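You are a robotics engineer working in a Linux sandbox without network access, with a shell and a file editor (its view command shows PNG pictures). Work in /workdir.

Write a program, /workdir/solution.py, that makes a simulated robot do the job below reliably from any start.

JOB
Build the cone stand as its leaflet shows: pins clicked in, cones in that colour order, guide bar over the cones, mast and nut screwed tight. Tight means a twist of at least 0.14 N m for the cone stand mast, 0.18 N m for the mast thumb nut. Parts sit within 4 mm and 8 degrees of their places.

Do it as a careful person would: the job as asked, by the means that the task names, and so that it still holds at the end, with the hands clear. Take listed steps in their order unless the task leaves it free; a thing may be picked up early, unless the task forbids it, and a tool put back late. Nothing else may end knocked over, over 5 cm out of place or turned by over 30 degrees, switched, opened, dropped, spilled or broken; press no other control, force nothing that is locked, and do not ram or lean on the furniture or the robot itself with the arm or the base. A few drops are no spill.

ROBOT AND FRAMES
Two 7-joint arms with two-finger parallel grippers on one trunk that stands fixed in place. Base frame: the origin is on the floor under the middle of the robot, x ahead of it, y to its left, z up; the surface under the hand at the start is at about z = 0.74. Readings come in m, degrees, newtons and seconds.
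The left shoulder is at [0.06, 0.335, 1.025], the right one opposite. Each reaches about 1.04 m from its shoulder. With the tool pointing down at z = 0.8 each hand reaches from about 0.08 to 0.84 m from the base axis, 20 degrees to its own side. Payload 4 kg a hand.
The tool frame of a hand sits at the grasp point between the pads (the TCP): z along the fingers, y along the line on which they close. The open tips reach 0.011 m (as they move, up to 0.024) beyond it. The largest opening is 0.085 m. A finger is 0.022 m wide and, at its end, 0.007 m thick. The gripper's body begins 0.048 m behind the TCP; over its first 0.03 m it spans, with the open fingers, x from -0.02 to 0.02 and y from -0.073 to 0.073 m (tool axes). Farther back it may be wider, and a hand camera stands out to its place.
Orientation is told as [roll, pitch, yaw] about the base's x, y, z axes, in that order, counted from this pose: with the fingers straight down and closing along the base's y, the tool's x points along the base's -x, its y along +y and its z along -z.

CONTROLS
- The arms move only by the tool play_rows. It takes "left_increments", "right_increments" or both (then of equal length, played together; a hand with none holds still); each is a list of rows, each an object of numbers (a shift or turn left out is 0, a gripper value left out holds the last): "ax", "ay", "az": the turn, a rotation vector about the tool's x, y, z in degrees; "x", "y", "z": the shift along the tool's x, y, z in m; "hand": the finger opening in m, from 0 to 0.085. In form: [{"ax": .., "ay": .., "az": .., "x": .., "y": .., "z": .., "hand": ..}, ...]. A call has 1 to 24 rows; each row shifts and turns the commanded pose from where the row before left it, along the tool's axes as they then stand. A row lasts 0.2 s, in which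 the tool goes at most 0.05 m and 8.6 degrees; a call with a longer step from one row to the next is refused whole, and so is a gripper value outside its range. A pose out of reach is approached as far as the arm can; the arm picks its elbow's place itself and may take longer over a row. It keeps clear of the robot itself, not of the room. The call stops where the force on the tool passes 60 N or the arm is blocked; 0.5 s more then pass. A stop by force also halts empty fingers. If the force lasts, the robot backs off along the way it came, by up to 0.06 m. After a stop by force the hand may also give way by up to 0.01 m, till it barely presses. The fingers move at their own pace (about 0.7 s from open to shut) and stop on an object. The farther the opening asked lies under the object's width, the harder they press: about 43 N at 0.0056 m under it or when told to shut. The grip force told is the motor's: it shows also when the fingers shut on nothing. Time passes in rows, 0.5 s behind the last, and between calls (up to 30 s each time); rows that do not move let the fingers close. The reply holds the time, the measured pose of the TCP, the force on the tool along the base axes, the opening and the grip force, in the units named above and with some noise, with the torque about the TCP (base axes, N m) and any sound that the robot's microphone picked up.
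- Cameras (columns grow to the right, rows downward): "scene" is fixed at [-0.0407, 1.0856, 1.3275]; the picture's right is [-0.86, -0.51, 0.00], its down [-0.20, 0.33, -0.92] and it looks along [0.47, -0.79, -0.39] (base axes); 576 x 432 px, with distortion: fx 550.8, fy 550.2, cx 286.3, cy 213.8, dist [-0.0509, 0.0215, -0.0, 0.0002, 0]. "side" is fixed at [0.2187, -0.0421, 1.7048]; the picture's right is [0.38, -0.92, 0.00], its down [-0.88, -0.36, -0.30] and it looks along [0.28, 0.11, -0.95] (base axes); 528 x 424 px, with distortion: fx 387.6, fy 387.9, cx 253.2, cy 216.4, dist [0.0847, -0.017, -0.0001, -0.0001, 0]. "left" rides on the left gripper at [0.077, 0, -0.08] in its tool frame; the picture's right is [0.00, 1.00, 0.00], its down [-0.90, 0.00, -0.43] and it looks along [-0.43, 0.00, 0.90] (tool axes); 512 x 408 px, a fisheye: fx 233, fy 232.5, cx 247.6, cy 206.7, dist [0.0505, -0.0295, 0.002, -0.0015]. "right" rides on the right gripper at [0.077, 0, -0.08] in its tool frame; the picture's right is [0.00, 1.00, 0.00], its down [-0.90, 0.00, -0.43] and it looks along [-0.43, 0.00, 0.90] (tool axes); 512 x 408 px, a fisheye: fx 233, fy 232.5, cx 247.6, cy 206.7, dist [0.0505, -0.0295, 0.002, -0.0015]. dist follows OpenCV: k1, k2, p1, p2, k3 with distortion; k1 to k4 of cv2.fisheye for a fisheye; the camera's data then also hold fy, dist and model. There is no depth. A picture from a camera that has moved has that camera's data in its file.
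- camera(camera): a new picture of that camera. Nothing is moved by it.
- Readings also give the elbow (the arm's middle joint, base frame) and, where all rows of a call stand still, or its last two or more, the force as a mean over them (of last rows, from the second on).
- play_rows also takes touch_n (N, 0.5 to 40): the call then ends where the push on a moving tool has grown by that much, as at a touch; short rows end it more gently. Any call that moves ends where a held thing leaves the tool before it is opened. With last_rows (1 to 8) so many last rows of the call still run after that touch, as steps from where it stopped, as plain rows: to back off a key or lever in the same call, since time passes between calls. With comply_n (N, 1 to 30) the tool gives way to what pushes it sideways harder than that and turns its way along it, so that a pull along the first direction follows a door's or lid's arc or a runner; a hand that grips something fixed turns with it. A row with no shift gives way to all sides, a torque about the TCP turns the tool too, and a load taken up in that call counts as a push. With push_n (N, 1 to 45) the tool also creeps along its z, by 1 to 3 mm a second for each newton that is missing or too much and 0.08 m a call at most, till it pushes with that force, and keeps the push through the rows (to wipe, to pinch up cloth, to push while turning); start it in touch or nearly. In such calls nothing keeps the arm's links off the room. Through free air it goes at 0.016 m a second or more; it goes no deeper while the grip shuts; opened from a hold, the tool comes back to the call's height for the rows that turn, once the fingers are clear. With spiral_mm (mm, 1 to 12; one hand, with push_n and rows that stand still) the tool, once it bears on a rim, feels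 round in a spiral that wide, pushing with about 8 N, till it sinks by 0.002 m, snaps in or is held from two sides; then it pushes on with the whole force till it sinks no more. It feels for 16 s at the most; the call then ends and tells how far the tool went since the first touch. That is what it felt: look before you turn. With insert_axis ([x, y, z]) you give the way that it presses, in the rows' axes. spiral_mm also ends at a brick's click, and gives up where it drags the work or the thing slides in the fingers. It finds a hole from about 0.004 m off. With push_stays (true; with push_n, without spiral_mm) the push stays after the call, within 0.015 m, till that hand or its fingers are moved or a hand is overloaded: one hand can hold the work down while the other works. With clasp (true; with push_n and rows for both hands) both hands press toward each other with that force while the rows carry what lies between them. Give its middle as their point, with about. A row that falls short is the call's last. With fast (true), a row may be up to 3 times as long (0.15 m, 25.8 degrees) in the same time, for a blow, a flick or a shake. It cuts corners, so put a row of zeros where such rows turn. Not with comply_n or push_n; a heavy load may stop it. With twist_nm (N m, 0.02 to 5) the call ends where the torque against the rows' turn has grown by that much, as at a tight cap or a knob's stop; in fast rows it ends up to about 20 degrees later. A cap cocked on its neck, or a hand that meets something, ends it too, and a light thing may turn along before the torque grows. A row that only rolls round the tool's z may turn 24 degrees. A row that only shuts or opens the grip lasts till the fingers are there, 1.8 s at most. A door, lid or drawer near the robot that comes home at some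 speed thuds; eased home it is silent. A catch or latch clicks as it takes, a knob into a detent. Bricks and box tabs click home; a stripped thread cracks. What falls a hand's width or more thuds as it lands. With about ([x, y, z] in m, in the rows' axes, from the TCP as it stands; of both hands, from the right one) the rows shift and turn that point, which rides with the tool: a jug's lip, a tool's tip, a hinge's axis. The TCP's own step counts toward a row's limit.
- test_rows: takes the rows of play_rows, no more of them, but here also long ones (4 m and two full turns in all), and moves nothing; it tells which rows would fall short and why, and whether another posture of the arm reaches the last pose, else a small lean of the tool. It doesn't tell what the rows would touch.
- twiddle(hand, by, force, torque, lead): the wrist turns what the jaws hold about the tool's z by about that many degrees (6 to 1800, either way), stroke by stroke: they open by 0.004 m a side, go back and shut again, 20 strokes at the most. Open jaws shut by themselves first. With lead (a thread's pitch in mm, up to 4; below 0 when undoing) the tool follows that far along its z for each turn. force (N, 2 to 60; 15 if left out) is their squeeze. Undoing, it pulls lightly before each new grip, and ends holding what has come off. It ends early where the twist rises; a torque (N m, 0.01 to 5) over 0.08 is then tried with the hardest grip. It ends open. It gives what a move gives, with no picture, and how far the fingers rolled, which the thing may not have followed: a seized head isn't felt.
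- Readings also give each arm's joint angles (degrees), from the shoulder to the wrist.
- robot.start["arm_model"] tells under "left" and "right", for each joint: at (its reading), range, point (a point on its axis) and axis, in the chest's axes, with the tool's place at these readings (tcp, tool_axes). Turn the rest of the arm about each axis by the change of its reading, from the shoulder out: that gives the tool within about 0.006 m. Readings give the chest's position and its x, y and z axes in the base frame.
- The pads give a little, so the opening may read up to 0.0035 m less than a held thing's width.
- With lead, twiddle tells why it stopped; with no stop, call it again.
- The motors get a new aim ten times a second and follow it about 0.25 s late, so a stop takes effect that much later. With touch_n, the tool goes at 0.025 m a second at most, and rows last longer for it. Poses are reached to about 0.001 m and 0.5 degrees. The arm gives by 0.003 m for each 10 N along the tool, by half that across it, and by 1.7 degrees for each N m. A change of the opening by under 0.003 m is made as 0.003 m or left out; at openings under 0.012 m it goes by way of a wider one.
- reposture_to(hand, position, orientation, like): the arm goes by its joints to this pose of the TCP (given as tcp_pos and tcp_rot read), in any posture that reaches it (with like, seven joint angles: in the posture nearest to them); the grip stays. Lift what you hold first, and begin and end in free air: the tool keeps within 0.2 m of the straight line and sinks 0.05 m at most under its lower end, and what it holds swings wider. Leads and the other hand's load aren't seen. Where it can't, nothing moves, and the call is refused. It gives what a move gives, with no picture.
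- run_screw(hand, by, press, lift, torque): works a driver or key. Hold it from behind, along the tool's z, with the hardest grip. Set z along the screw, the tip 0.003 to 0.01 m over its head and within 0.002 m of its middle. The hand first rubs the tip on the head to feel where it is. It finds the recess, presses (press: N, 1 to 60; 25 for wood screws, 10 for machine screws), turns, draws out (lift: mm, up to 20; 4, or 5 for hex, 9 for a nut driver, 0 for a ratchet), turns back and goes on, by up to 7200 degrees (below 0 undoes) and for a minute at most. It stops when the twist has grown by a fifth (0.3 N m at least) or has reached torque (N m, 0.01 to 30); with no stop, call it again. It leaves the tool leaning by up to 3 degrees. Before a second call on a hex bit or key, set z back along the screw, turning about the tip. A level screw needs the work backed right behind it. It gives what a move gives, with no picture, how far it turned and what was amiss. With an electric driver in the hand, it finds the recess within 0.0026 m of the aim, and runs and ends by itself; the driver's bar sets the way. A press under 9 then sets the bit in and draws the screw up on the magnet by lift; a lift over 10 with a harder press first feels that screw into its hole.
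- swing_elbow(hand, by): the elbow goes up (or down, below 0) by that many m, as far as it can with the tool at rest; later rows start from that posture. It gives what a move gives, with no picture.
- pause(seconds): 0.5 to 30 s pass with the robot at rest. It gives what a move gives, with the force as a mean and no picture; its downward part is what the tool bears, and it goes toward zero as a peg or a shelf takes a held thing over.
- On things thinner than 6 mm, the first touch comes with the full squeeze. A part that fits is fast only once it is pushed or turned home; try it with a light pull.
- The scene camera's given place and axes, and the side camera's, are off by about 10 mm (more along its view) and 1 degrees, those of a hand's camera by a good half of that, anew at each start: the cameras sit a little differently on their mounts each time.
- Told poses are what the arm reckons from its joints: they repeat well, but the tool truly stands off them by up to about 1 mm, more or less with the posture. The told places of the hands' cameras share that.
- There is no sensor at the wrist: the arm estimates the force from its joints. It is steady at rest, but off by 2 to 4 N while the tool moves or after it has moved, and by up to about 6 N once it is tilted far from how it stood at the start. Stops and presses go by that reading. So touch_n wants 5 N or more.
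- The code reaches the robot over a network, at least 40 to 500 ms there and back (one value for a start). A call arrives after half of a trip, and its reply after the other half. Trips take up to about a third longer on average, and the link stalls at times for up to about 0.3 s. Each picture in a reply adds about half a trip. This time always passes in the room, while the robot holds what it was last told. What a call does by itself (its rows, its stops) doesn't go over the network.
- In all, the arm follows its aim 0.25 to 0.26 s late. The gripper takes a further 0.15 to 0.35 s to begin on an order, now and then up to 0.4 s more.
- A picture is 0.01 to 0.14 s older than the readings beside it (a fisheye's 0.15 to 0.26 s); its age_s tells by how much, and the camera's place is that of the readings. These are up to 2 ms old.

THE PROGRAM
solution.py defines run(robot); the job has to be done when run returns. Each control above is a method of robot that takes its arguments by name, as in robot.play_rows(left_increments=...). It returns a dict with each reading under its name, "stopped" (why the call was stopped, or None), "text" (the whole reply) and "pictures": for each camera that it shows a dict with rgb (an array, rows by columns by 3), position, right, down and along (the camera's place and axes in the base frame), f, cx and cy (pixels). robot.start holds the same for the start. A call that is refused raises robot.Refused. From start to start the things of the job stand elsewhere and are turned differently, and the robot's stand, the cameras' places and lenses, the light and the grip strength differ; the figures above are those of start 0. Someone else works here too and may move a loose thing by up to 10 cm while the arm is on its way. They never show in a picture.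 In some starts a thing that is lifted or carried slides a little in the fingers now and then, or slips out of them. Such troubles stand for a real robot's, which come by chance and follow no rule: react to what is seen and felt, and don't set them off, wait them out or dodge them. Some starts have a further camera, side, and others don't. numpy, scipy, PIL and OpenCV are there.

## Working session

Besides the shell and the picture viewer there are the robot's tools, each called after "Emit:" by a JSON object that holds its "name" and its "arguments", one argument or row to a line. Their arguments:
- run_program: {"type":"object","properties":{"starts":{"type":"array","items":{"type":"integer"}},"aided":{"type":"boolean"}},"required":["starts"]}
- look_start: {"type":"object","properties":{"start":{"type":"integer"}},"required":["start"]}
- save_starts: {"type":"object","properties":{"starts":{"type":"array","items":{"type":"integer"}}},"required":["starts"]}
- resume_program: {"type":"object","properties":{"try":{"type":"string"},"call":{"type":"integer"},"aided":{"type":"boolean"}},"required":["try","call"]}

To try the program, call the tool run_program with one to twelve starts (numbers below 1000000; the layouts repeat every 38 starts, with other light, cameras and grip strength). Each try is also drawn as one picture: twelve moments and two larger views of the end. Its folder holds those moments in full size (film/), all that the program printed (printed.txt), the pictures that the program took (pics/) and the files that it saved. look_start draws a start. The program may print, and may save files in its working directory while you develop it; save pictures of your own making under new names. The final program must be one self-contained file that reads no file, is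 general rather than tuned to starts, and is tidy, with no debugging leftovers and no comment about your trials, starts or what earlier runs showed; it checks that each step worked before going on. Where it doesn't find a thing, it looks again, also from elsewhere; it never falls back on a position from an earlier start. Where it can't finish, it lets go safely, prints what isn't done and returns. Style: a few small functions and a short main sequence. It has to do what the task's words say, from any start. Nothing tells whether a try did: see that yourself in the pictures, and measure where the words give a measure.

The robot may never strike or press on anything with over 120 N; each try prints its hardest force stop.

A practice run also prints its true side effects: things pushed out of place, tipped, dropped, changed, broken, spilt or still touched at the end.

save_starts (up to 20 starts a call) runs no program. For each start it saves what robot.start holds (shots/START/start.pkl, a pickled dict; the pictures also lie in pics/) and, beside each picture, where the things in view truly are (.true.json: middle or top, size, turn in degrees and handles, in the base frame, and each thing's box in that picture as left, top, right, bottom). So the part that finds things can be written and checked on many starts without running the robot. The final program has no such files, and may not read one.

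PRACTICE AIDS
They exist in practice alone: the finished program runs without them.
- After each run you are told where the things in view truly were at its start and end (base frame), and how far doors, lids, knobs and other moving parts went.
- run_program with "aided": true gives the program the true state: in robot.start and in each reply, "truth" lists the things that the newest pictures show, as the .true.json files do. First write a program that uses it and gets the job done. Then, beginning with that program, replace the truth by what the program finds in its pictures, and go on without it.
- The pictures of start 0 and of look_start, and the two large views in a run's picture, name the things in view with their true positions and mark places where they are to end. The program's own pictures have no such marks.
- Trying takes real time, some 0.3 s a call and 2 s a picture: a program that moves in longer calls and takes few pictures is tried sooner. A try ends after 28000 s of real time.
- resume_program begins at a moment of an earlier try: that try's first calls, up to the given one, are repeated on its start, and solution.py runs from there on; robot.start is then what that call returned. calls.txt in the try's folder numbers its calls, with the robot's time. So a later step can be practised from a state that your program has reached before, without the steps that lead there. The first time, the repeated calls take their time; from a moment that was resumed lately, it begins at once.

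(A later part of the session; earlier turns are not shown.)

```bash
    others = [end + UP * rise for end in ends for rise in (0.04, 0.08, 0.13, 0.2)]
    others += [end + np.r_[random.uniform([-0.2, -0.15, 0], [0.05, 0.15, 0.2]), 0, 0] for end in list(ends) * 60]
    others += [np.r_[hand.shoulder[:2] * [1, 0.6] + [0.36, 0], 1.12, end[3:]] for end in ends]
    others = np.array(others)
    others = others[hand.reaches(others)]
    nodes = np.r_[ends, others[clearance(others, balls, things) > 0.012]]
    lengths = np.linalg.norm((nodes[:, None] - nodes) * [1, 1, 1, 0.002, 0.003], axis=-1)
    costs, known = lengths + 0.05, np.zeros(lengths.shape, bool)
    least = min(0.008, clearance(ends, balls, things).min() - 0.002)
    for _ in range(400):
        total, before = dijkstra(costs, indices=0, return_predecessors=True)
        if total[1] > 100:
            break
        path = [1]
        while path[0] != 0:
            path.insert(0, before[path[0]])
        legs = [(a, b) for a, b in zip(path, path[1:]) if not known[a, b]]
        if not legs:
            return nodes[path[1:]]
        for a, b in legs:
            poses = np.linspace(nodes[a], nodes[b], int(lengths[a, b] / 0.012) + 3)[1:-1]
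            clear = clearance(poses, balls, things)
            blocked = clear.min() < least or not hand.reaches(poses[len(poses) // 3 * (a == 0):]).all()
            costs[a, b] += 1000 * blocked + 0.012 * (np.maximum(0.045 - clear, 0) ** 2).sum() / 0.015 ** 2
            known[a, b] = True
    raise Setback(f"the {hand.name} hand finds no clear way")


def grasp_pose(thing, grip, heading, lean):
    corner = 0.011 * (np.cos(np.radians(lean)) + abs(np.sin(np.radians(lean))))
    return np.r_[thing.place(grip[0], grip[1], grip[2] + corner)[:3], heading, lean]


def rate_grasps(hand, thing, grip, lean, rise, things):
    """Headings at which the hand can hold the thing and rise from there, each with a cost."""
    headings = np.arange(-240, 241, 10.0) if grip[4] is None else thing.pose[3] + grip[4] + np.arange(-720, 721, 360)
    poses = np.array([grasp_pose(thing, grip, heading, lean) for heading in headings])
    columns = poses[:, None] + np.linspace(0, rise, 5)[:, None] * UP
    usable = hand.reaches(columns).all(1)
    columns, balls = columns[usable], hand_balls(grip[3] + SLACK)
    clear = np.minimum(clearance(columns, balls, things), clearance(columns, balls[PAD_BALLS:], [thing]) + 0.01).min(1)
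    wound = abs(headings[usable] - hand.bearing(thing.pose))
    costs = np.where(clear > 0.004, (np.maximum(0.025 - clear, 0) / 0.008) ** 2 + (wound / 170) ** 4, np.inf)
    return headings[usable], costs


def plan_transfer(hands, thing, goal, rise, things):
    """The best (cost, hand, grip, lean, heading at the thing, heading at the goal) to take a thing to the goal."""
    others = [other for other in things if other is not thing]
    best = (np.inf,)
    for lean in (0, 15, 25, 35, 45):
        for hand in hands:
            for number, grip in enumerate(GRIPS[thing.kind]):
                fixed = (lean / 22) ** 2 + (number > 1) + hand.setbacks
                if fixed > best[0]:
                    continue
                takes, take_costs = rate_grasps(hand, thing, grip, lean, pick_rise(thing, grip), others)
                puts, put_costs = rate_grasps(hand, Thing(thing.kind, goal), grip, lean, rise, others)
                costs = fixed + take_costs[:, None] + put_costs + abs(takes[:, None] - puts) / 200
                if costs.size and costs.min() < best[0]:
                    i, j = np.unravel_index(costs.argmin(), costs.shape)
                    best = costs.min(), hand, grip, lean, takes[i], puts[j]
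    return best


def pick_rise(thing, grip):
    """How far over its grasp the hand waits before it goes down."""
    return max(TRAVEL - thing.pose[2] - grip[2], thing.height - grip[2] + 0.015)


def free_spots(thing, things):
    """Empty places on the table among the kit's parts, the nearest to the base first."""
    parts = [other for other in things if other.kind != "leaflet"]
    hull = cv2.convexHull(np.array([other.pose[:2] for other in parts], np.float32))
    spots = np.array([(x, y, TABLE) for x in np.arange(0.3, 0.9, 0.02) for y in np.arange(-0.5, 0.5, 0.02)
                      if cv2.pointPolygonTest(hull, (x, y), False) > 0])
    room = np.min([other.distance(spots + 0.01 * UP[:3]) for other in things if other is not thing], axis=0)
    base = next(other for other in things if other.kind == "base")
    order = np.argsort(np.linalg.norm(spots[:, :2] - base.pose[:2] * [0.75, 1], axis=1) - 3 * np.minimum(room, 0.08))
    return [np.r_[spots[i], thing.pose[3]] for i in order if room[i] > 0.045]


EOF
cat > 60_job.py <<'EOF'
# ---------------------------------------------------------------- the steps

class Job:
    def __init__(self, robot):
        self.hands = [Hand(robot, "left"), Hand(robot, "right")]
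        self.scene = Scene(robot)
        for hand in self.hands:
            hand.setbacks = 0

    def travel(self, hand, goal, carried=None):
        """Brings a hand to a pose, with the other hand out of the way."""
        things = [thing for thing in self.scene.things if thing is not carried]
        for other in self.hands:
            if other is not hand and np.linalg.norm(other.pose[:3] - other.rest[:3]) > 0.05:
                other.go(*route(other, other.rest, self.scene.things))
        hand.go(*route(hand, goal, things))

    def survey(self):
        for hand in self.hands:
            hand.go(np.r_[hand.pose[:2], 1.08, hand.pose[3:]])
        self.hands[0].go(self.hands[0].rest * [1, 1, 1, 0, 0] + [0, 0, 0, -130, 0])
        for hand in self.hands[::-1]:
            for view in SURVEY:
                hand.go(np.array(view) * [1, hand.side, 1, hand.side, 1])
                self.scene.look(hand, "survey")
            if hand.side < 0:
                hand.go(hand.rest)
        self.scene.take_stock()

    def calibrate(self):
        base = self.scene.find("base")
        hand = min(self.hands, key=lambda hand: np.linalg.norm(hand.shoulder - base.pose[:3]))
        balls = hand_balls(hand.opening)
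        for turn in (110, 35, -40, -115):
            poses = np.array([np.r_[base.pose[:2] + back * (hand.shoulder[:2] - base.pose[:2]), z,
                                    hand.bearing(base.pose) + turn * hand.side, 0]
                              for z in (0.86, 0.9, 0.94) for back in (0, 0.05, 0.1, 0.15, 0.2)])
            for pose in poses[hand.reaches(poses) & (clearance(poses, balls, self.scene.things) > 0.02)][:1]:
                self.travel(hand, pose)
                self.scene.look(hand, "calibrate")

    def pick(self, hand, thing, grip, lean, heading):
        """Takes the thing and lifts it clear of its seat."""
        self.travel(hand, grasp_pose(thing, grip, heading, lean) + UP * pick_rise(thing, grip))
        hand.grip(grip[3] + SLACK)
        self.scene.confirm(hand, thing)
        hand.go(grasp_pose(thing, grip, heading, lean) + UP * (thing.height - grip[2] + 0.008), within=0.001)
        self.scene.confirm(hand, thing)
        if grip[4] is not None:
            heading += (thing.pose[3] + grip[4] - heading + 180) % 360 - 180
        pose = grasp_pose(thing, grip, heading, lean)
        if hand.lower(pose + UP * 0.001, touch=8) > 0.004:
            raise Setback(f"the fingers met something at the {thing.kind}")
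        hand.go(pose, within=0.0006)
        offset = (thing.pose[:3] - hand.pose[:3]) @ hand.axes
        hand.grip(0)
        if not -0.004 < hand.opening - grip[3] < 0.003:
            raise Setback(f"the fingers missed the {thing.kind}")
        offset[1] += (pose[:3] - thing.pose[:3]) @ tool_axes(pose)[:, 1] * 0
        balls = thing.balls()
        hand.load = np.c_[(balls[:, :3] - hand.pose[:3]) @ hand.axes, balls[:, 3]]
        self.scene.look(hand, "gripped " + thing.kind, thing)
        hand.move(pose + UP * 0.015, step=0.008)
        hand.go(pose + UP * 0.04)
        return offset

    def bring(self, thing, place, rim):
        """Carries the thing to just over the rim that it meets on its way down to place(); returns the hand and
        the pose in which it will hold the thing there."""
        rise = rim + 0.012
        plan = plan_transfer(self.hands, thing, place(), rise, self.scene.things)
        if plan[0] > 12:
            self.set_nearer(thing, place(), rise, plan[0])
            plan = plan_transfer(self.hands, thing, place(), rise, self.scene.things)
        if plan[0] == np.inf:
            raise Setback(f"no hand can bring the {thing.kind}")
        _, hand, grip, lean, take, put = plan
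        self.scene.note("plan", thing.kind, round(plan[0], 1), hand.name, grip, lean, take, put)
        self.pick(hand, thing, grip, lean, take)
        self.travel(hand, grasp_pose(Thing(thing.kind, place()), grip, put, lean) + UP * rise, thing)
        self.scene.confirm(hand, self.scene.find("base"), thing)
        return hand, grip, grasp_pose(Thing(thing.kind, place()), grip, put, lean)

    def set_nearer(self, thing, goal, rise, direct_cost):
        """Sets the thing down on the table where a hand can better take it to the goal from."""
        others = [other for other in self.scene.things if other is not thing]
        for spot in free_spots(thing, self.scene.things)[:40:4]:
            there = plan_transfer(self.hands, thing, spot, 0.06, others)
            onward = plan_transfer(self.hands, Thing(thing.kind, spot), goal, rise, others)
            if max(there[0], onward[0]) < min(direct_cost, 14) - 2:
                _, hand, grip, lean, take, put = there
                self.scene.note("relay", thing.kind, spot, hand.name, lean, take, put)
                self.pick(hand, thing, grip, lean, take)
                pose = grasp_pose(Thing(thing.kind, spot), grip, put, lean)
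                self.travel(hand, pose + UP * 0.06, thing)
                hand.go(pose + UP * 0.015)
                hand.lower(pose - UP * 0.002)
                self.release(hand, thing, grip, spot)
                return

    def release(self, hand, thing, grip, pose):
        hand.grip(grip[3] + SLACK)
        thing.pose = np.array(pose)
        hand.go(hand.pose + UP * (thing.height - grip[2] + 0.012))

    def insert(self, hand, seated, rim):
        """Lowers the held part to the seated pose; where it lands on the rim, tries a little to each side."""
        hand.go(seated + UP * (rim + 0.004), within=0.0004)
        self.scene.look(hand, "insert", True)
        for number in range(30):
            radius, angle = 0.00075 * np.sqrt(number), 2.4 * number
            aim = seated + np.r_[radius * np.cos(angle), radius * np.sin(angle), 0, 0, 0]
            if number:
                hand.go(hand.pose * UP + aim * (1 - UP) + UP * 0.002, within=0.0005)
            left = hand.lower(aim - UP * 0.004) - 0.004
            self.scene.note("peck", number, round(left * 1000, 1), hand.force)
            if left < max(rim - 0.003, 0.002):
                break
        else:
            raise Setback("the part does not find its seat")
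        for touch in (7, 12, 20):
            if left > 0.002:
                left = hand.lower(aim - UP * 0.004, touch) - 0.004
                self.scene.note("deeper", touch, round(left * 1000, 1), hand.force)
        return aim

    def fit(self, kind, hole, z, rim):
        """Puts a loose part of this kind on its seat, z over the table, and lets go."""
        base = self.scene.find("base")
        thing = self.scene.find(kind)
        hand, grip, seated = self.bring(thing, lambda: base.place(*hole, z), rim)
        self.insert(hand, seated, rim)
        if kind == "pin":
            self.click(hand)
            z -= 0.004
        self.release(hand, thing, grip, base.place(*hole, z))
        thing.fitted = True
        self.scene.look(hand, "fitted " + kind)

    def click(self, hand):
        """Presses the held pin straight down till it snaps in."""
        start, unloaded, pressed = hand.pose.copy(), hand.force[2], np.zeros(3)
        for _ in range(22):
            shift = np.r_[start[:2] - hand.pose[:2], -0.003]
            hand.shift(shift, np.zeros(3))
            pressed += shift
            self.scene.note("  press", (hand.pose - start)[:3] * 1000, hand.force)
            snapped = "snap" in hand.reply["text"]
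            if snapped or hand.force[2] - unloaded > 48:
                break
        hand.shift(*[(UP[:3] * (hand.pose[2] - start[2]) - pressed) / 2] * 2)
        if not snapped:
            self.scene.note("NO SNAP")

    def plan_strokes(self, thing, grip):
        """The hand, lean and first and last heading for the longest strokes round an upright part."""
        others = [other for other in self.scene.things if other is not thing and other.kind != "bar"]
        for lean, least in ((0, 120), (10, 100), (18, 90), (25, 80), (32, 50)):
            for hand in sorted(self.hands, key=lambda hand: np.linalg.norm(hand.shoulder - thing.pose[:3])):
                headings, costs = rate_grasps(hand, thing, grip, lean, 0.012, others)
                headings = headings[(costs < 4) & (abs(headings - hand.bearing(thing.pose)) < 145)]
                longest = max(np.split(headings, np.flatnonzero(np.diff(headings) > 10) + 1), key=len)
                if len(longest) and longest[-1] - longest[0] >= least:
                    return hand, lean, longest[-1], longest[0]
        raise Setback(f"no hand can turn the {thing.kind}")

    def screw(self, thing, grip, degrees, pitch, tight):
        """Turns the part on by so many degrees, stroke by stroke; if tight, on till its twist stops the hand."""
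        hand, lean, first, last = self.plan_strokes(thing, grip)
        self.scene.note("strokes", hand.name, lean, first, last)
        over = thing.height - grip[2] + 0.01
        self.travel(hand, grasp_pose(thing, grip, (first + last) / 2, lean) + UP * over)
        hand.grip(grip[3] + 0.012)
        self.scene.confirm(hand, self.scene.find("base"))
        thing.pose[:2] = self.scene.find("base").place(*MAST_HOLE)[:2]
        hand.lower(grasp_pose(thing, grip, (first + last) / 2, lean))
        turned, stops, foot = 0, 0, thing.pose[2]
        while (stops < 2 and turned < degrees + 720) if tight else turned < degrees - 10:
            start = grasp_pose(thing, grip, first, lean)
            hand.go(start, within=0.0008)
            hand.grip(0)
            sweep = first - last if tight else min(first - last, degrees - turned)
            count = int(sweep / (8.4 if lean else 20)) + 1
            stroke = row(turn=-sweep / count * tool_axes(start)[2])
            stopped = hand.play([stroke] * count, about=[0, 0, PAD], twist_nm=0.3)
            done = first - hand.pose[3]
            turned += done
            self.scene.note("  stroke", round(turned), round(done), hand.opening, hand.reply[hand.name + "_grasp_force"], hand.reply[hand.name + "_torque"], bool(stopped), "crack" in hand.reply["text"])
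            stops = stops + 1 if stopped and turned > degrees else 0
            thing.pose[2] = foot - pitch * min(turned, degrees) / 360
            hand.grip(grip[3] + 0.012)
            if not lean and done > 20:
                hand.play([row(turn=[0, 0, -done / count])] * count)
            if turned > degrees - 400: self.scene.look(hand, "stroke")
        hand.go(grasp_pose(thing, grip, (first + last) / 2, lean))
        hand.go(hand.pose + UP * over)
        if tight and stops < 2:
            self.scene.note("NOT FELT TIGHT")

    def square_bar(self):
        """Shuts the jaws round the bar where it should lie, which turns it over the cones."""
        bar = self.scene.find("bar", fitted=True)
        bar.pose = self.scene.find("base").place(*MAST_HOLE, bar.pose[2] - TABLE)
        others = [other for other in self.scene.things if other is not bar]
        options = []
        for hand in self.hands:
            for grip in GRIPS["bar"]:
                for lean in (0, 15, 25, 35):
                    headings, costs = rate_grasps(hand, bar, grip, lean, 0.035, others)
                    options += [(cost + (lean / 22) ** 2, hand, grip, grasp_pose(bar, grip, heading, lean))
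                                for heading, cost in zip(headings, costs) if cost < np.inf]
        if not options:
            raise Setback("no hand can reach the guide bar")
        _, hand, grip, pose = min(options, key=lambda option: option[0])
        self.scene.note("square", hand.name, grip, pose)
        self.travel(hand, pose + UP * 0.035)
        hand.grip(0.045)
        self.scene.look(hand, "square")
        hand.lower(pose)
        hand.go(pose, within=0.0005)
        hand.grip(0)
        hand.grip(0.03)
        hand.go(pose + UP * 0.035)
        self.scene.look(hand, "squared")

    def recover(self):
        for hand in self.hands:
            hand.grip(min(hand.opening + SLACK, 0.085))
            if hand.pose[2] < 1.0:
                hand.shift([0, 0, 0.04])
                self.scene.look(hand, "recover")

    def attempt(self, step, *args):
        for _ in range(3):
            try:
                return step(*args)
            except Setback as setback:
                self.scene.note("SETBACK", setback)
                print(setback)
                if "moved" not in str(setback):
                    self.recover()
        raise Setback("gave up")


SURVEY = [(0.42, 0.20, 1.06, -165, 0), (0.55, 0.04, 1.06, -90, 10), (0.66, 0.20, 1.06, -10, 25), (0.42, 0.25, 1.06, 60, 20)]


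def run(robot):
    job = Job(robot)
    try:
        job.survey()
        job.calibrate()
        job.attempt(job.fit, "mast", MAST_HOLE, 0.011, 0.005)
        job.attempt(job.screw, job.scene.find("mast", fitted=True), COLLAR, 1450, 0.00125, True)
        for hole in PIN_HOLES:
            job.attempt(job.fit, "pin", hole, 0.010, 0.006)
        for hole in PIN_HOLES:
            job.attempt(job.fit, "holder", hole, 0.016, 0.070)
        for colour, hole in zip(COLOURS, PIN_HOLES):
            job.attempt(job.fit, colour, hole, 0.020, 0.066)
        job.attempt(job.fit, "bar", MAST_HOLE, 0.206, 0.026)
        job.attempt(job.fit, "nut", MAST_HOLE, 0.224, 0.008)
        nut = job.scene.find("nut", fitted=True)
        job.attempt(job.screw, nut, GRIPS["nut"][0], 2040, 0.001, False)
        job.attempt(job.square_bar)
        job.attempt(job.screw, nut, GRIPS["nut"][0], 150, 0.001, True)
        for hand in job.hands:
            job.travel(hand, hand.rest)
    except Setback as setback:
        print("not done:", setback)
EOF
cat > 40_truth.py <<'EOF'
# ---- aided stand-in for the eyes
import pickle
NAMES={'cone stand base':'base','cone stand mast':'mast','spool pin':'pin','cone holder':'holder','hemming thread cone':'cone','thread guide bar':'bar','mast thumb nut':'nut','pin block':'block','cone stand leaflet':'leaflet'}
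def true_pose(t):
    k=NAMES[t['name']]; p=np.array([*t['centre'][:2],t['foot_top_z'][0],t['yaw']],float)
    if k=='bar': p[:3]+=spin(p[3])@[0,0.0288,0]
    if k=='block': p[3]+=90
    if k=='leaflet': p[3]+=90; p[:3]+=spin(p[3])@[-0.0965,0,0]
    return k,p
def _project(pic,P):
    d=P-pic['position']; x,y,z=d@pic['right'],d@pic['down'],d@pic['along']; k=pic['dist']
    r=np.hypot(x,y); t=np.arctan2(r,z); s=t*(1+k[0]*t**2+k[1]*t**4+k[2]*t**6+k[3]*t**8)/r
    return pic['f']*x*s+pic['cx'],pic['fy']*y*s+pic['cy']
class Scene:
    def __init__(s,robot):
        s.robot=robot; s.things=[]; s.n=0; s.log=open('log.txt','w'); s.seen=[]; s.t=0
        np.set_printoptions(suppress=True,precision=4,linewidth=200)
    def note(s,*a): print(f'[{s.t:.0f}]',*a,file=s.log,flush=True)
    def look(s,hand,label,held=None):
        r=s.robot.camera(camera=hand.name); pic=r['pictures'][hand.name]; s.t=hand.reply['time']
        pickle.dump(dict(pic=pic,hand=hand.name,tcp=hand.tcp,axes=hand.axes,pose=hand.pose,w=hand.opening,truth=r['truth'],label=label,things=[(t.kind,t.pose.copy(),t.fitted) for t in s.things]),open(f'v{s.n:03d}.pkl','wb')); s.n+=1
        s.truth=[t for t in r['truth'] if t['name'] in NAMES]
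        if label=='survey': s.seen.append((pic,s.truth))
        if held is not None:
            c=[t for t in s.truth if NAMES[t['name']] not in('base','leaflet','block')]
            if held is not True: s.heldkind='cone' if held.kind in COLOURS else held.kind
            c=[t for t in c if NAMES[t['name']]==s.heldkind]
            if c:
                t=min(c,key=lambda t:np.linalg.norm(np.array(t['centre'])-hand.pose[:3]))
                s.note(f'v{s.n-1} {label}: in hand',np.round((np.array(t['centre'])-hand.pose[:3])@tool_axes(hand.pose*[1,1,1,1,0])*1000,1),'tilt',t['tilt'],'yaw',round(t['yaw']-hand.pose[3])%360,'w',hand.opening)
        elif label.startswith(('fitted','stroke','square','recover')):
            s.note(f'v{s.n-1}',label,[(NAMES[t['name']],t['centre'][:2],t['foot_top_z'][0],t['yaw'],t['tilt']) for t in s.truth if (np.hypot(*(t['centre'][:2]-hand.pose[:2]))<0.04 or 'base' in t['name'] or (t['tilt']>5 and 'leaf' not in t['name']))])
    def take_stock(s):
        all_=[]
        for pic,T in s.seen:
            for t in T:
                k,p=true_pose(t); o=[a for a in all_ if a[0]==k and np.linalg.norm(a[1][:2]-p[:2])<0.02]
                if not o: all_.append([k,p,[]]); o=all_[-1:]
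                u,v=_project(pic,p[:3]+[0,0,0.06])
                if 5<u<500 and 5<v<400: o[0][2].append(pic['rgb'][int(v),int(u)].astype(float))
        cones=[a for a in all_ if a[0]=='cone']
        for a in cones:
            c=[x/(x.sum()+1) for x in a[2]]; c.sort(key=lambda x:-np.ptp(x)); a.append(np.median(c[:3],0))
        teal=min(cones,key=lambda a:a[3][0]); teal[0]='teal'; rest=sorted([a for a in cones if a is not teal],key=lambda a:a[3][2]); rest[0][0]='orange'; rest[1][0]='pink'
        s.things=[Thing(a[0],a[1]) for a in all_]
        s.note([(t.kind,t.pose.round(3).tolist()) for t in s.things])
    def find(s,kind,fitted=False):
        c=[t for t in s.things if t.kind==kind and t.fitted==fitted]
        base=[t for t in s.things if t.kind=='base'][0]
        return min(c,key=lambda t:np.linalg.norm(t.pose[:2]-base.pose[:2]*[0.6,1]))
    def confirm(s,hand,thing,held=None):
        s.look(hand,'confirm '+thing.kind,held); moved=False
        for th in s.things:
            if th is held or th.fitted or th.kind=='leaflet': continue
            c=[(true_pose(t)[1],t) for t in s.truth if NAMES[t['name']]==('cone' if th.kind in COLOURS else th.kind)]
            c=[(p,t) for p,t in c if not any(o is not th and o is not held and o.kind[:0]=='' and (o.kind==th.kind or (o.kind in COLOURS and th.kind in COLOURS)) and np.linalg.norm(o.pose[:2]-p[:2])<0.005 for o in s.things) and p[2]<0.775]
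            if not c: continue
            p,t=min(c,key=lambda a:np.linalg.norm(a[0][:2]-th.pose[:2])); d=np.linalg.norm(p[:2]-th.pose[:2])
            if d>0.003 and (th is thing or d<0.11): s.note('MOVED',th.kind,th.pose,p,'hand',hand.pose,'target',thing.kind); moved|=d>0.006
            if th is thing or d<0.11: th.pose=p
            if t['tilt']>15 and th is thing: raise Setback(f'{th.kind} lies')
        if thing.kind=='base':
            for th in s.things:
                if th.fitted and th.kind in('mast','nut','bar'): th.pose[:2]=thing.place(*MAST_HOLE)[:2]
        if moved and held is None and thing.kind!='base': raise Setback('something was moved')


EOF
cd /workdir; cat src/10_head.py src/20_things.py src/30_hand.py src/40_truth.py src/50_plan.py src/60_job.py > solution.py
cat > dev/plantest.py <<'EOF'
import sys,time,pickle; sys.path.insert(0,'/workdir')
from solution import *
from truth import truth
class R: pass
def layout(s):
    T=[Thing(k if k!='cone' else 'teal',p) for k,p in (true_pose(t) for t in truth(s) if t['name'] in NAMES)]
    for t,c in zip([t for t in T if t.kind=='teal'],COLOURS): t.kind=c
    m=[t for t in T if t.kind=='mast'][0]
    if not any(t.kind=='block' for t in T):
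        b=Thing('block',m.pose*[1,1,0,1]+[0,0,.74,90]); b.pose=b.place(-0.07,0); T.append(b)
    if not any(t.kind=='leaflet' for t in T):
        base=[t for t in T if t.kind=='base'][0]
        x=max(m.pose[0]+0.025,max(base.place(a*.1,b*.055)[0] for a in(-1,1) for b in(-1,1)))+0.02
        T.append(Thing('leaflet',[x,m.pose[1]+0.05,.74,0]))
    return T
for s in map(int,sys.argv[1:]):
    r=R(); r.start=pickle.load(open(f'/workdir/shots/{s}/start.pkl','rb'))
    hands=[Hand(r,'left'),Hand(r,'right')]
    for h in hands: h.setbacks=0
    T=layout(s); base=[t for t in T if t.kind=='base'][0]; out=[]; t0=time.time()
    seq=[('mast',MAST_HOLE,.011,.005)]+[('pin',h,.01,.006) for h in PIN_HOLES]+[('holder',h,.016,.07) for h in PIN_HOLES]+[(c,h,.02,.066) for c,h in zip(COLOURS,PIN_HOLES)]+[('bar',MAST_HOLE,.206,.026),('nut',MAST_HOLE,.224,.008)]
    for k,h,z,rim in seq:
        c=[t for t in T if t.kind==k and not t.fitted]
        if not c: out.append(k+'?'); continue
        th=min(c,key=lambda t:np.linalg.norm(t.pose[:2]-base.pose[:2]*[0.6,1]))
        p=plan_transfer(hands,th,base.place(*h,z),rim+0.012,T)
        if p[0]==np.inf: out.append(k[:3]+':INF')
        else:
            _,hand,grip,lean,take,put=p; tag=''
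            pose=grasp_pose(th,grip,take,lean); hand.pose=pose+UP*0.04; hand.opening=grip[3]; b=th.balls(); hand.load=np.c_[(b[:,:3]-pose[:3])@tool_axes(pose),b[:,3]]
            try: n=len(route(hand,grasp_pose(Thing(k,base.place(*h,z)),grip,put,lean)+UP*(rim+.012),[t for t in T if t is not th]))
            except Setback: n='X'
            out.append(f'{k[:3]}:{hand.name[0]}{lean}/{p[0]:.0f}/{n}')
        th.pose=base.place(*h,z); th.fitted=True
        if k in('mast','nut'):
            j=Job.__new__(Job); j.hands=hands; j.scene=R(); j.scene.things=T
            try: hand,lean,a,b=j.plan_strokes(th,COLLAR if k=='mast' else GRIPS['nut'][0]); out.append(f'[{lean}:{a-b:.0f}]')
            except Setback: out.append('[NO]')
    print(s,' '.join(out),f'{time.time()-t0:.0f}s',flush=True)
EOF
python dev/plantest.py $(seq 0 18) > tmp/p1.txt 2>&1 & python dev/plantest.py $(seq 19 37) > tmp/p2.txt 2>&1; wait; cat tmp/p1.txt tmp/p2.txt
```

```text
0 mas:l25/2/2 [0:280] pin:l0/0/3 pin:l25/1/3 pin:l0/0/3 hol:l0/1/3 hol:l25/3/2 hol:l0/1/2 ora:l25/1/2 tea:l15/1/2 pin:l0/0/2 bar:l0/2/2 nut:l0/1/2 [0:280] 13s
1 mas:l25/2/2 [0:280] pin:l0/0/2 pin:r25/1/2 pin:l0/0/2 hol:l0/1/2 hol:l25/3/2 hol:r15/2/3 ora:l35/3/3 tea:l15/1/3 pin:l0/0/2 bar:l0/1/2 nut:l0/1/2 [0:280] 10s
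2 mas:l25/2/2 [10:120] pin:l0/0/2 pin:l25/1/2 pin:l0/0/2 hol:l0/1/2 hol:l25/3/3 hol:l25/3/2 ora:l45/6/3 tea:l0/1/2 pin:l0/0/2 bar:l0/2/2 nut:l15/2/2 [18:130] 9s
3 mas:l25/2/2 [0:280] pin:r0/0/2 pin:l25/1/2 pin:r0/0/2 hol:l0/1/2 hol:l25/3/2 hol:r15/2/3 ora:r15/1/3 tea:r15/1/2 pin:r15/1/2 bar:l0/1/2 nut:l0/1/2 [0:280] 10s
4 mas:l25/2/2 [0:280] pin:l0/0/2 pin:l25/1/2 pin:l0/0/2 hol:l0/1/3 hol:l25/3/2 hol:l15/2/2 ora:l15/1/2 tea:l0/1/2 pin:l0/0/2 bar:l0/1/2 nut:l0/1/2 [0:280] 9s
5 mas:l25/2/2 [0:280] pin:l0/0/3 pin:l25/2/3 pin:l0/0/3 hol:l0/1/2 hol:l25/3/2 hol:l35/4/2 ora:l0/0/2 tea:INF pin:l0/0/2 bar:l0/2/2 nut:l0/1/2 [0:280] 14s
6 mas:l25/2/2 [0:280] pin:l0/0/2 pin:r35/3/3 pin:l15/0/2 hol:r15/2/2 hol:r25/5/2 hol:l45/6/2 ora:l0/0/2 tea:r35/3/2 pin:l15/1/2 bar:l15/1/2 nut:l0/1/2 [0:280] 11s
7 mas:l25/2/2 [0:280] pin:l0/0/2 pin:r25/1/2 pin:l0/0/2 hol:r0/1/3 hol:r25/3/2 hol:r35/7/4 ora:r0/0/2 tea:l0/1/2 pin:r25/1/3 bar:l0/1/2 nut:l0/1/2 [0:280] 10s
8 mas:l25/2/2 [0:280] pin:l0/0/2 pin:l25/2/2 pin:l0/0/2 hol:l0/1/3 hol:l25/3/2 hol:r25/4/3 ora:l0/0/2 tea:l15/1/2 pin:l0/0/2 bar:l0/1/2 nut:INF [0:280] 9s
9 mas:r25/2/2 [0:280] pin:l0/0/2 pin:l25/1/2 pin:l0/0/2 hol:l15/2/2 hol:r25/3/3 hol:r15/2/3 ora:l0/0/2 tea:r15/1/2 pin:l0/0/2 bar:l0/2/2 nut:l0/1/2 [0:280] 10s
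10 mas:r25/2/2 [0:280] pin:l0/0/2 pin:l25/1/2 pin:l0/0/2 hol:l0/1/3 hol:l25/3/3 hol:r15/2/2 ora:r25/1/3 tea:l0/1/2 pin:l0/0/2 bar:l0/1/2 nut:l15/2/3 [0:280] 10s
11 mas:l25/2/2 [18:110] pin:l0/0/2 pin:l25/1/2 pin:l15/0/2 hol:l0/1/2 hol:l25/3/2 hol:r25/3/2 ora:l15/1/3 tea:INF pin:l15/1/2 bar:l0/2/3 nut:l25/2/2 [18:100] 9s
12 mas:l25/2/2 [0:280] pin:l0/0/2 pin:l25/1/2 pin:l0/0/2 hol:l0/1/2 hol:l25/3/2 hol:r15/2/2 ora:l0/0/2 tea:l25/1/2 pin:l0/0/2 bar:l0/1/2 nut:l0/1/2 [0:280] 9s
13 mas:l25/2/2 [0:280] pin:l0/0/2 pin:l25/1/2 pin:l0/0/2 hol:l0/1/2 hol:l25/3/2 hol:l0/1/3 ora:l0/0/2 tea:l15/1/2 pin:l0/0/2 bar:l0/1/2 nut:l0/1/2 [0:280] 8s
14 mas:l25/2/2 [18:120] pin:l0/0/2 pin:l25/2/2 pin:l0/0/2 hol:l0/1/2 hol:l25/3/3 hol:r25/3/2 ora:l0/0/2 tea:l15/1/2 pin:l0/0/2 bar:l0/1/2 nut:l15/6/3 [18:100] 9s
15 mas:r25/2/2 [0:280] pin:l15/1/1 pin:l25/2/3 pin:l25/1/3 hol:l15/2/3 hol:l25/3/2 hol:r35/8/3 ora:l15/1/2 tea:l45/4/3 pin:l0/0/3 bar:l15/2/2 nut:r25/2/2 [10:160] 14s
16 mas:r25/2/2 [0:280] pin:l0/0/2 pin:r25/2/2 pin:l0/0/2 hol:l15/2/2 hol:INF hol:r25/3/3 ora:r15/1/2 tea:l15/1/2 pin:l0/0/2 bar:l0/2/2 nut:l0/2/3 [0:280] 9s
17 mas:l25/2/2 [18:120] pin:l0/0/3 pin:r25/1/2 pin:l0/0/2 hol:l0/1/2 hol:l25/3/3 hol:l15/2/3 ora:l25/1/2 tea:l15/1/2 pin:l0/0/2 bar:l0/2/2 nut:l15/2/2 [18:110] 9s
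18 mas:r25/2/2 [10:130] pin:l0/0/2 pin:r25/1/2 pin:l15/0/2 hol:l0/1/3 hol:r25/3/2 hol:r15/2/3 ora:l15/1/2 tea:r15/1/2 pin:l0/0/2 bar:l0/1/2 nut:l15/2/2 [10:100] 9s
19 mas:r25/2/2 [0:280] pin:l0/0/2 pin:r25/1/2 pin:r0/0/2 hol:l0/1/2 hol:l25/3/3 hol:r0/3/3 ora:r25/1/3 tea:r15/1/2 pin:l0/0/2 bar:l0/1/2 nut:l15/2/2 [10:150] 10s
20 mas:l25/2/2 [25:110] pin:l0/0/2 pin:l25/2/2 pin:l0/0/2 hol:l0/1/3 hol:l25/3/3 hol:l15/2/2 ora:l15/1/2 tea:l15/1/2 pin:l25/1/2 bar:l15/1/2 nut:l15/2/2 [25:90] 9s
21 mas:r25/2/2 [0:280] pin:l0/0/2 pin:l25/2/2 pin:l0/0/2 hol:l0/1/2 hol:l25/3/2 hol:l0/1/2 ora:l15/1/2 tea:l0/1/2 pin:r15/1/2 bar:l0/1/2 nut:l0/1/2 [0:280] 9s
22 mas:l25/2/2 [0:280] pin:l0/0/3 pin:r25/2/2 pin:l0/0/1 hol:l0/1/2 hol:l25/3/2 hol:r15/3/3 ora:l15/1/3 tea:l15/1/3 pin:l15/1/2 bar:l0/2/2 nut:l0/1/2 [0:280] 11s
23 mas:r25/2/2 [10:140] pin:l0/0/2 pin:r25/2/2 pin:l0/0/2 hol:l0/1/3 hol:r25/3/3 hol:r15/2/2 ora:l15/1/2 tea:r15/1/3 pin:l0/0/2 bar:l0/1/2 nut:l15/2/2 [10:120] 9s
24 mas:r25/2/2 [0:280] pin:l15/1/2 pin:l15/2/3 pin:l15/0/3 hol:r15/2/3 hol:l25/4/4 hol:l45/6/2 ora:l15/1/2 tea:l45/7/3 pin:l0/0/2 bar:l0/2/2 nut:r15/2/2 [0:280] 14s
25 mas:l25/2/2 [0:280] pin:l0/0/3 pin:l15/2/3 pin:l0/0/3 hol:l0/1/2 hol:l0/3/3 hol:l0/1/3 ora:l0/0/2 tea:l45/8/4 pin:l0/0/3 bar:l15/3/2 nut:l0/1/2 [0:280] 14s
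26 mas:l25/2/2 [0:280] pin:l0/0/3 pin:r25/1/2 pin:l0/0/2 hol:l0/1/2 hol:r25/7/3 hol:r15/2/3 ora:l0/0/2 tea:l0/1/2 pin:l0/0/2 bar:l0/1/2 nut:l0/1/2 [0:280] 10s
27 mas:r25/2/2 [25:110] pin:l0/0/3 pin:r25/1/2 pin:r0/0/2 hol:l0/1/2 hol:l25/3/2 hol:r0/1/3 ora:r25/1/3 tea:r15/1/2 pin:r15/1/2 bar:l15/2/2 nut:l15/2/2 [25:100] 9s
28 mas:r25/2/2 [10:160] pin:r15/1/2 pin:l45/7/3 pin:l15/0/3 hol:r25/3/3 hol:INF hol:INF ora:r25/1/2 tea:l45/10/3 pin:INF bar:l15/1/2 nut:l15/2/2 [10:140] 10s
29 mas:l25/2/2 [0:280] pin:l0/0/3 pin:l25/2/X pin:l0/0/3 hol:l0/1/2 hol:l25/3/3 hol:l15/2/3 ora:l0/0/2 tea:l35/3/3 pin:l0/0/2 bar:l0/1/2 nut:l0/1/3 [0:280] 17s
30 mas:r25/2/2 [0:280] pin:l0/0/2 pin:l25/1/2 pin:r15/0/2 hol:l0/1/2 hol:l25/3/2 hol:r15/2/3 ora:r25/1/3 tea:r15/1/3 pin:r15/1/2 bar:l0/2/2 nut:INF [0:280] 10s
31 mas:l25/2/2 [0:280] pin:l0/0/3 pin:r25/2/2 pin:l0/0/2 hol:l0/1/3 hol:l25/3/4 hol:r0/1/2 ora:l15/1/2 tea:r15/1/2 pin:l0/0/2 bar:l0/1/2 nut:l0/1/2 [0:280] 9s
32 mas:r25/2/2 [10:120] pin:l0/0/2 pin:r25/2/2 pin:l0/0/2 hol:l0/1/2 hol:l25/3/3 hol:r15/2/3 ora:l0/0/2 tea:r15/1/2 pin:r15/1/2 bar:l15/2/2 nut:l15/2/2 [18:120] 10s
33 mas:r25/2/2 [0:280] pin:l0/0/3 pin:l25/2/2 pin:l0/0/2 hol:l0/1/2 hol:l25/3/2 hol:l15/2/2 ora:l0/0/3 tea:l0/1/2 pin:l15/1/2 bar:r0/2/2 nut:r0/1/3 [0:280] 9s
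34 mas:r25/2/2 [10:160] pin:l0/0/2 pin:l25/2/2 pin:r0/0/2 hol:l0/1/2 hol:l25/3/2 hol:r0/1/2 ora:l0/0/3 tea:r15/1/2 pin:l0/0/2 bar:l0/1/2 nut:l15/2/2 [10:140] 9s
35 mas:l25/2/2 [10:140] pin:l0/0/2 pin:r25/1/2 pin:l15/0/2 hol:l0/1/2 hol:r25/3/2 hol:r15/2/2 ora:l15/1/2 tea:l15/1/2 pin:l0/0/2 bar:l0/2/2 nut:l15/2/2 [10:120] 9s
36 mas:l25/2/2 [18:120] pin:l0/0/2 pin:l25/1/2 pin:l0/0/2 hol:l0/1/2 hol:l25/3/3 hol:l15/2/2 ora:l0/0/3 tea:l35/3/2 pin:l0/0/2 bar:l15/2/2 nut:l15/2/2 [18:100] 9s
37 mas:l25/2/2 [0:280] pin:l15/1/3 pin:l25/2/3 pin:l0/0/3 hol:l15/2/2 hol:l25/3/3 hol:l25/3/3 ora:l15/1/2 tea:l35/3/3 pin:l0/0/2 bar:l15/2/2 nut:l0/1/2 [0:280] 14s
```

Emit:
{"name": "run_program", "arguments": {
  "starts": [0,20],
  "aided": true
}}

```text
start 0: the program ran to its end; ended at 774 s after 638 calls; force stops 0; side effects: none; picture: runs/019_start0/film.png
truly, at the start (base frame, m): cone stand base middle [0.64, 0.242, 0.748], turned 173.0 degrees; cone holder middle [0.504, -0.136, 0.762], turned -121.0 degrees; hemming thread cone middle [0.722, -0.131, 0.789], turned -26.0 degrees; cone holder middle [0.518, -0.015, 0.762], turned -178.0 degrees; hemming thread cone middle [0.606, -0.113, 0.789], turned -156.0 degrees; cone holder middle [0.465, 0.105, 0.762], turned 31.0 degrees; hemming thread cone middle [0.392, -0.048, 0.789], turned -34.0 degrees; thread guide bar middle [0.381, 0.317, 0.746], turned -7.0 degrees; cone stand mast middle [0.729, 0.084, 0.869], turned -86.0 degrees; spool pin middle [0.585, 0.075, 0.796], turned -86.0 degrees; spool pin middle [0.63, 0.078, 0.796], turned -86.0 degrees; spool pin middle [0.675, 0.081, 0.796], turned -86.0 degrees; mast thumb nut middle [0.638, 0.003, 0.747], turned 75.0 degrees; pin block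 middle [0.66, 0.08, 0.753], turned -86.0 degrees
truly, at the end (base frame, m): cone stand base middle [0.639, 0.241, 0.748], turned 174.0 degrees; cone holder middle [0.572, 0.271, 0.778], turned -134.0 degrees; hemming thread cone middle [0.71, 0.256, 0.81], turned -26.0 degrees; cone holder middle [0.642, 0.263, 0.778], turned -178.0 degrees; hemming thread cone middle [0.642, 0.262, 0.81], turned -156.0 degrees; cone holder middle [0.711, 0.256, 0.778], turned 31.0 degrees; hemming thread cone middle [0.571, 0.27, 0.81], turned -35.0 degrees; thread guide bar middle [0.639, 0.232, 0.952], turned 173.0 degrees; cone stand mast middle [0.635, 0.204, 0.859], turned -84.0 degrees; spool pin middle [0.711, 0.256, 0.786], turned -87.0 degrees; spool pin middle [0.642, 0.263, 0.786], turned -117.0 degrees; spool pin middle [0.572, 0.271, 0.786], turned -88.0 degrees; mast thumb nut middle [0.635, 0.204, 0.966], turned 45.0 degrees; quilt block frame middle [0.595, 0.535, 0.749], turned -90.0 degrees; square patch middle [0.495, 0.685, 0.753], turned -90.0 degrees
the fingers missed the mast
the part slipped out of the fingers
something was moved
the left hand was held up on its way (None)
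the fingers missed the teal
the left hand was held up on its way (None)
the fingers missed the pink

start 20: the program ran to its end; ended at 88 s after 67 calls; force stops 0; side effects: none; picture: runs/019_start20/film.png
truly, at the start (base frame, m): cone stand base middle [0.759, 0.283, 0.748], turned -94.0 degrees; cone holder middle [0.518, 0.076, 0.762], turned 9.0 degrees; hemming thread cone middle [0.392, -0.015, 0.789], turned -105.0 degrees; cone holder middle [0.722, -0.011, 0.762], turned 110.0 degrees; hemming thread cone middle [0.594, 0.02, 0.789], turned -177.0 degrees; cone holder middle [0.578, -0.078, 0.762], turned -93.0 degrees; hemming thread cone middle [0.692, -0.131, 0.789], turned 81.0 degrees; thread guide bar middle [0.629, 0.314, 0.746], turned -96.0 degrees; cone stand mast middle [0.728, 0.11, 0.869], turned -89.0 degrees; spool pin middle [0.583, 0.108, 0.796], turned -89.0 degrees; spool pin middle [0.628, 0.109, 0.796], turned -89.0 degrees; spool pin middle [0.673, 0.109, 0.796], turned -89.0 degrees; mast thumb nut middle [0.528, 0.258, 0.747], turned 32.0 degrees; pin block middle [0.658, 0.109, 0.753], turned -89.0 degrees
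truly, at the end (base frame, m): cone stand base middle [0.759, 0.283, 0.748], turned -94.0 degrees; cone holder middle [0.518, 0.076, 0.762], turned 9.0 degrees; hemming thread cone middle [0.392, -0.015, 0.789], turned -105.0 degrees; cone holder middle [0.722, -0.011, 0.762], turned 110.0 degrees; hemming thread cone middle [0.594, 0.02, 0.789], turned -177.0 degrees; cone holder middle [0.578, -0.078, 0.762], turned -93.0 degrees; hemming thread cone middle [0.692, -0.131, 0.789], turned 81.0 degrees; thread guide bar middle [0.629, 0.314, 0.746], turned -96.0 degrees; cone stand mast middle [0.842, 0.167, 0.751], turned -178.0 degrees; spool pin middle [0.583, 0.108, 0.796], turned -89.0 degrees; spool pin middle [0.628, 0.109, 0.796], turned -89.0 degrees; spool pin middle [0.673, 0.11, 0.796], turned -89.0 degrees; mast thumb nut middle [0.528, 0.258, 0.747], turned 32.0 degrees; cone stand leaflet middle [0.952, 0.162, 0.873], turned -92.0 degrees; pin block middle [0.658, 0.109, 0.753], turned -89.0 degrees
the left hand was held up on its way (None)
mast lies
mast lies
not done: gave up
```

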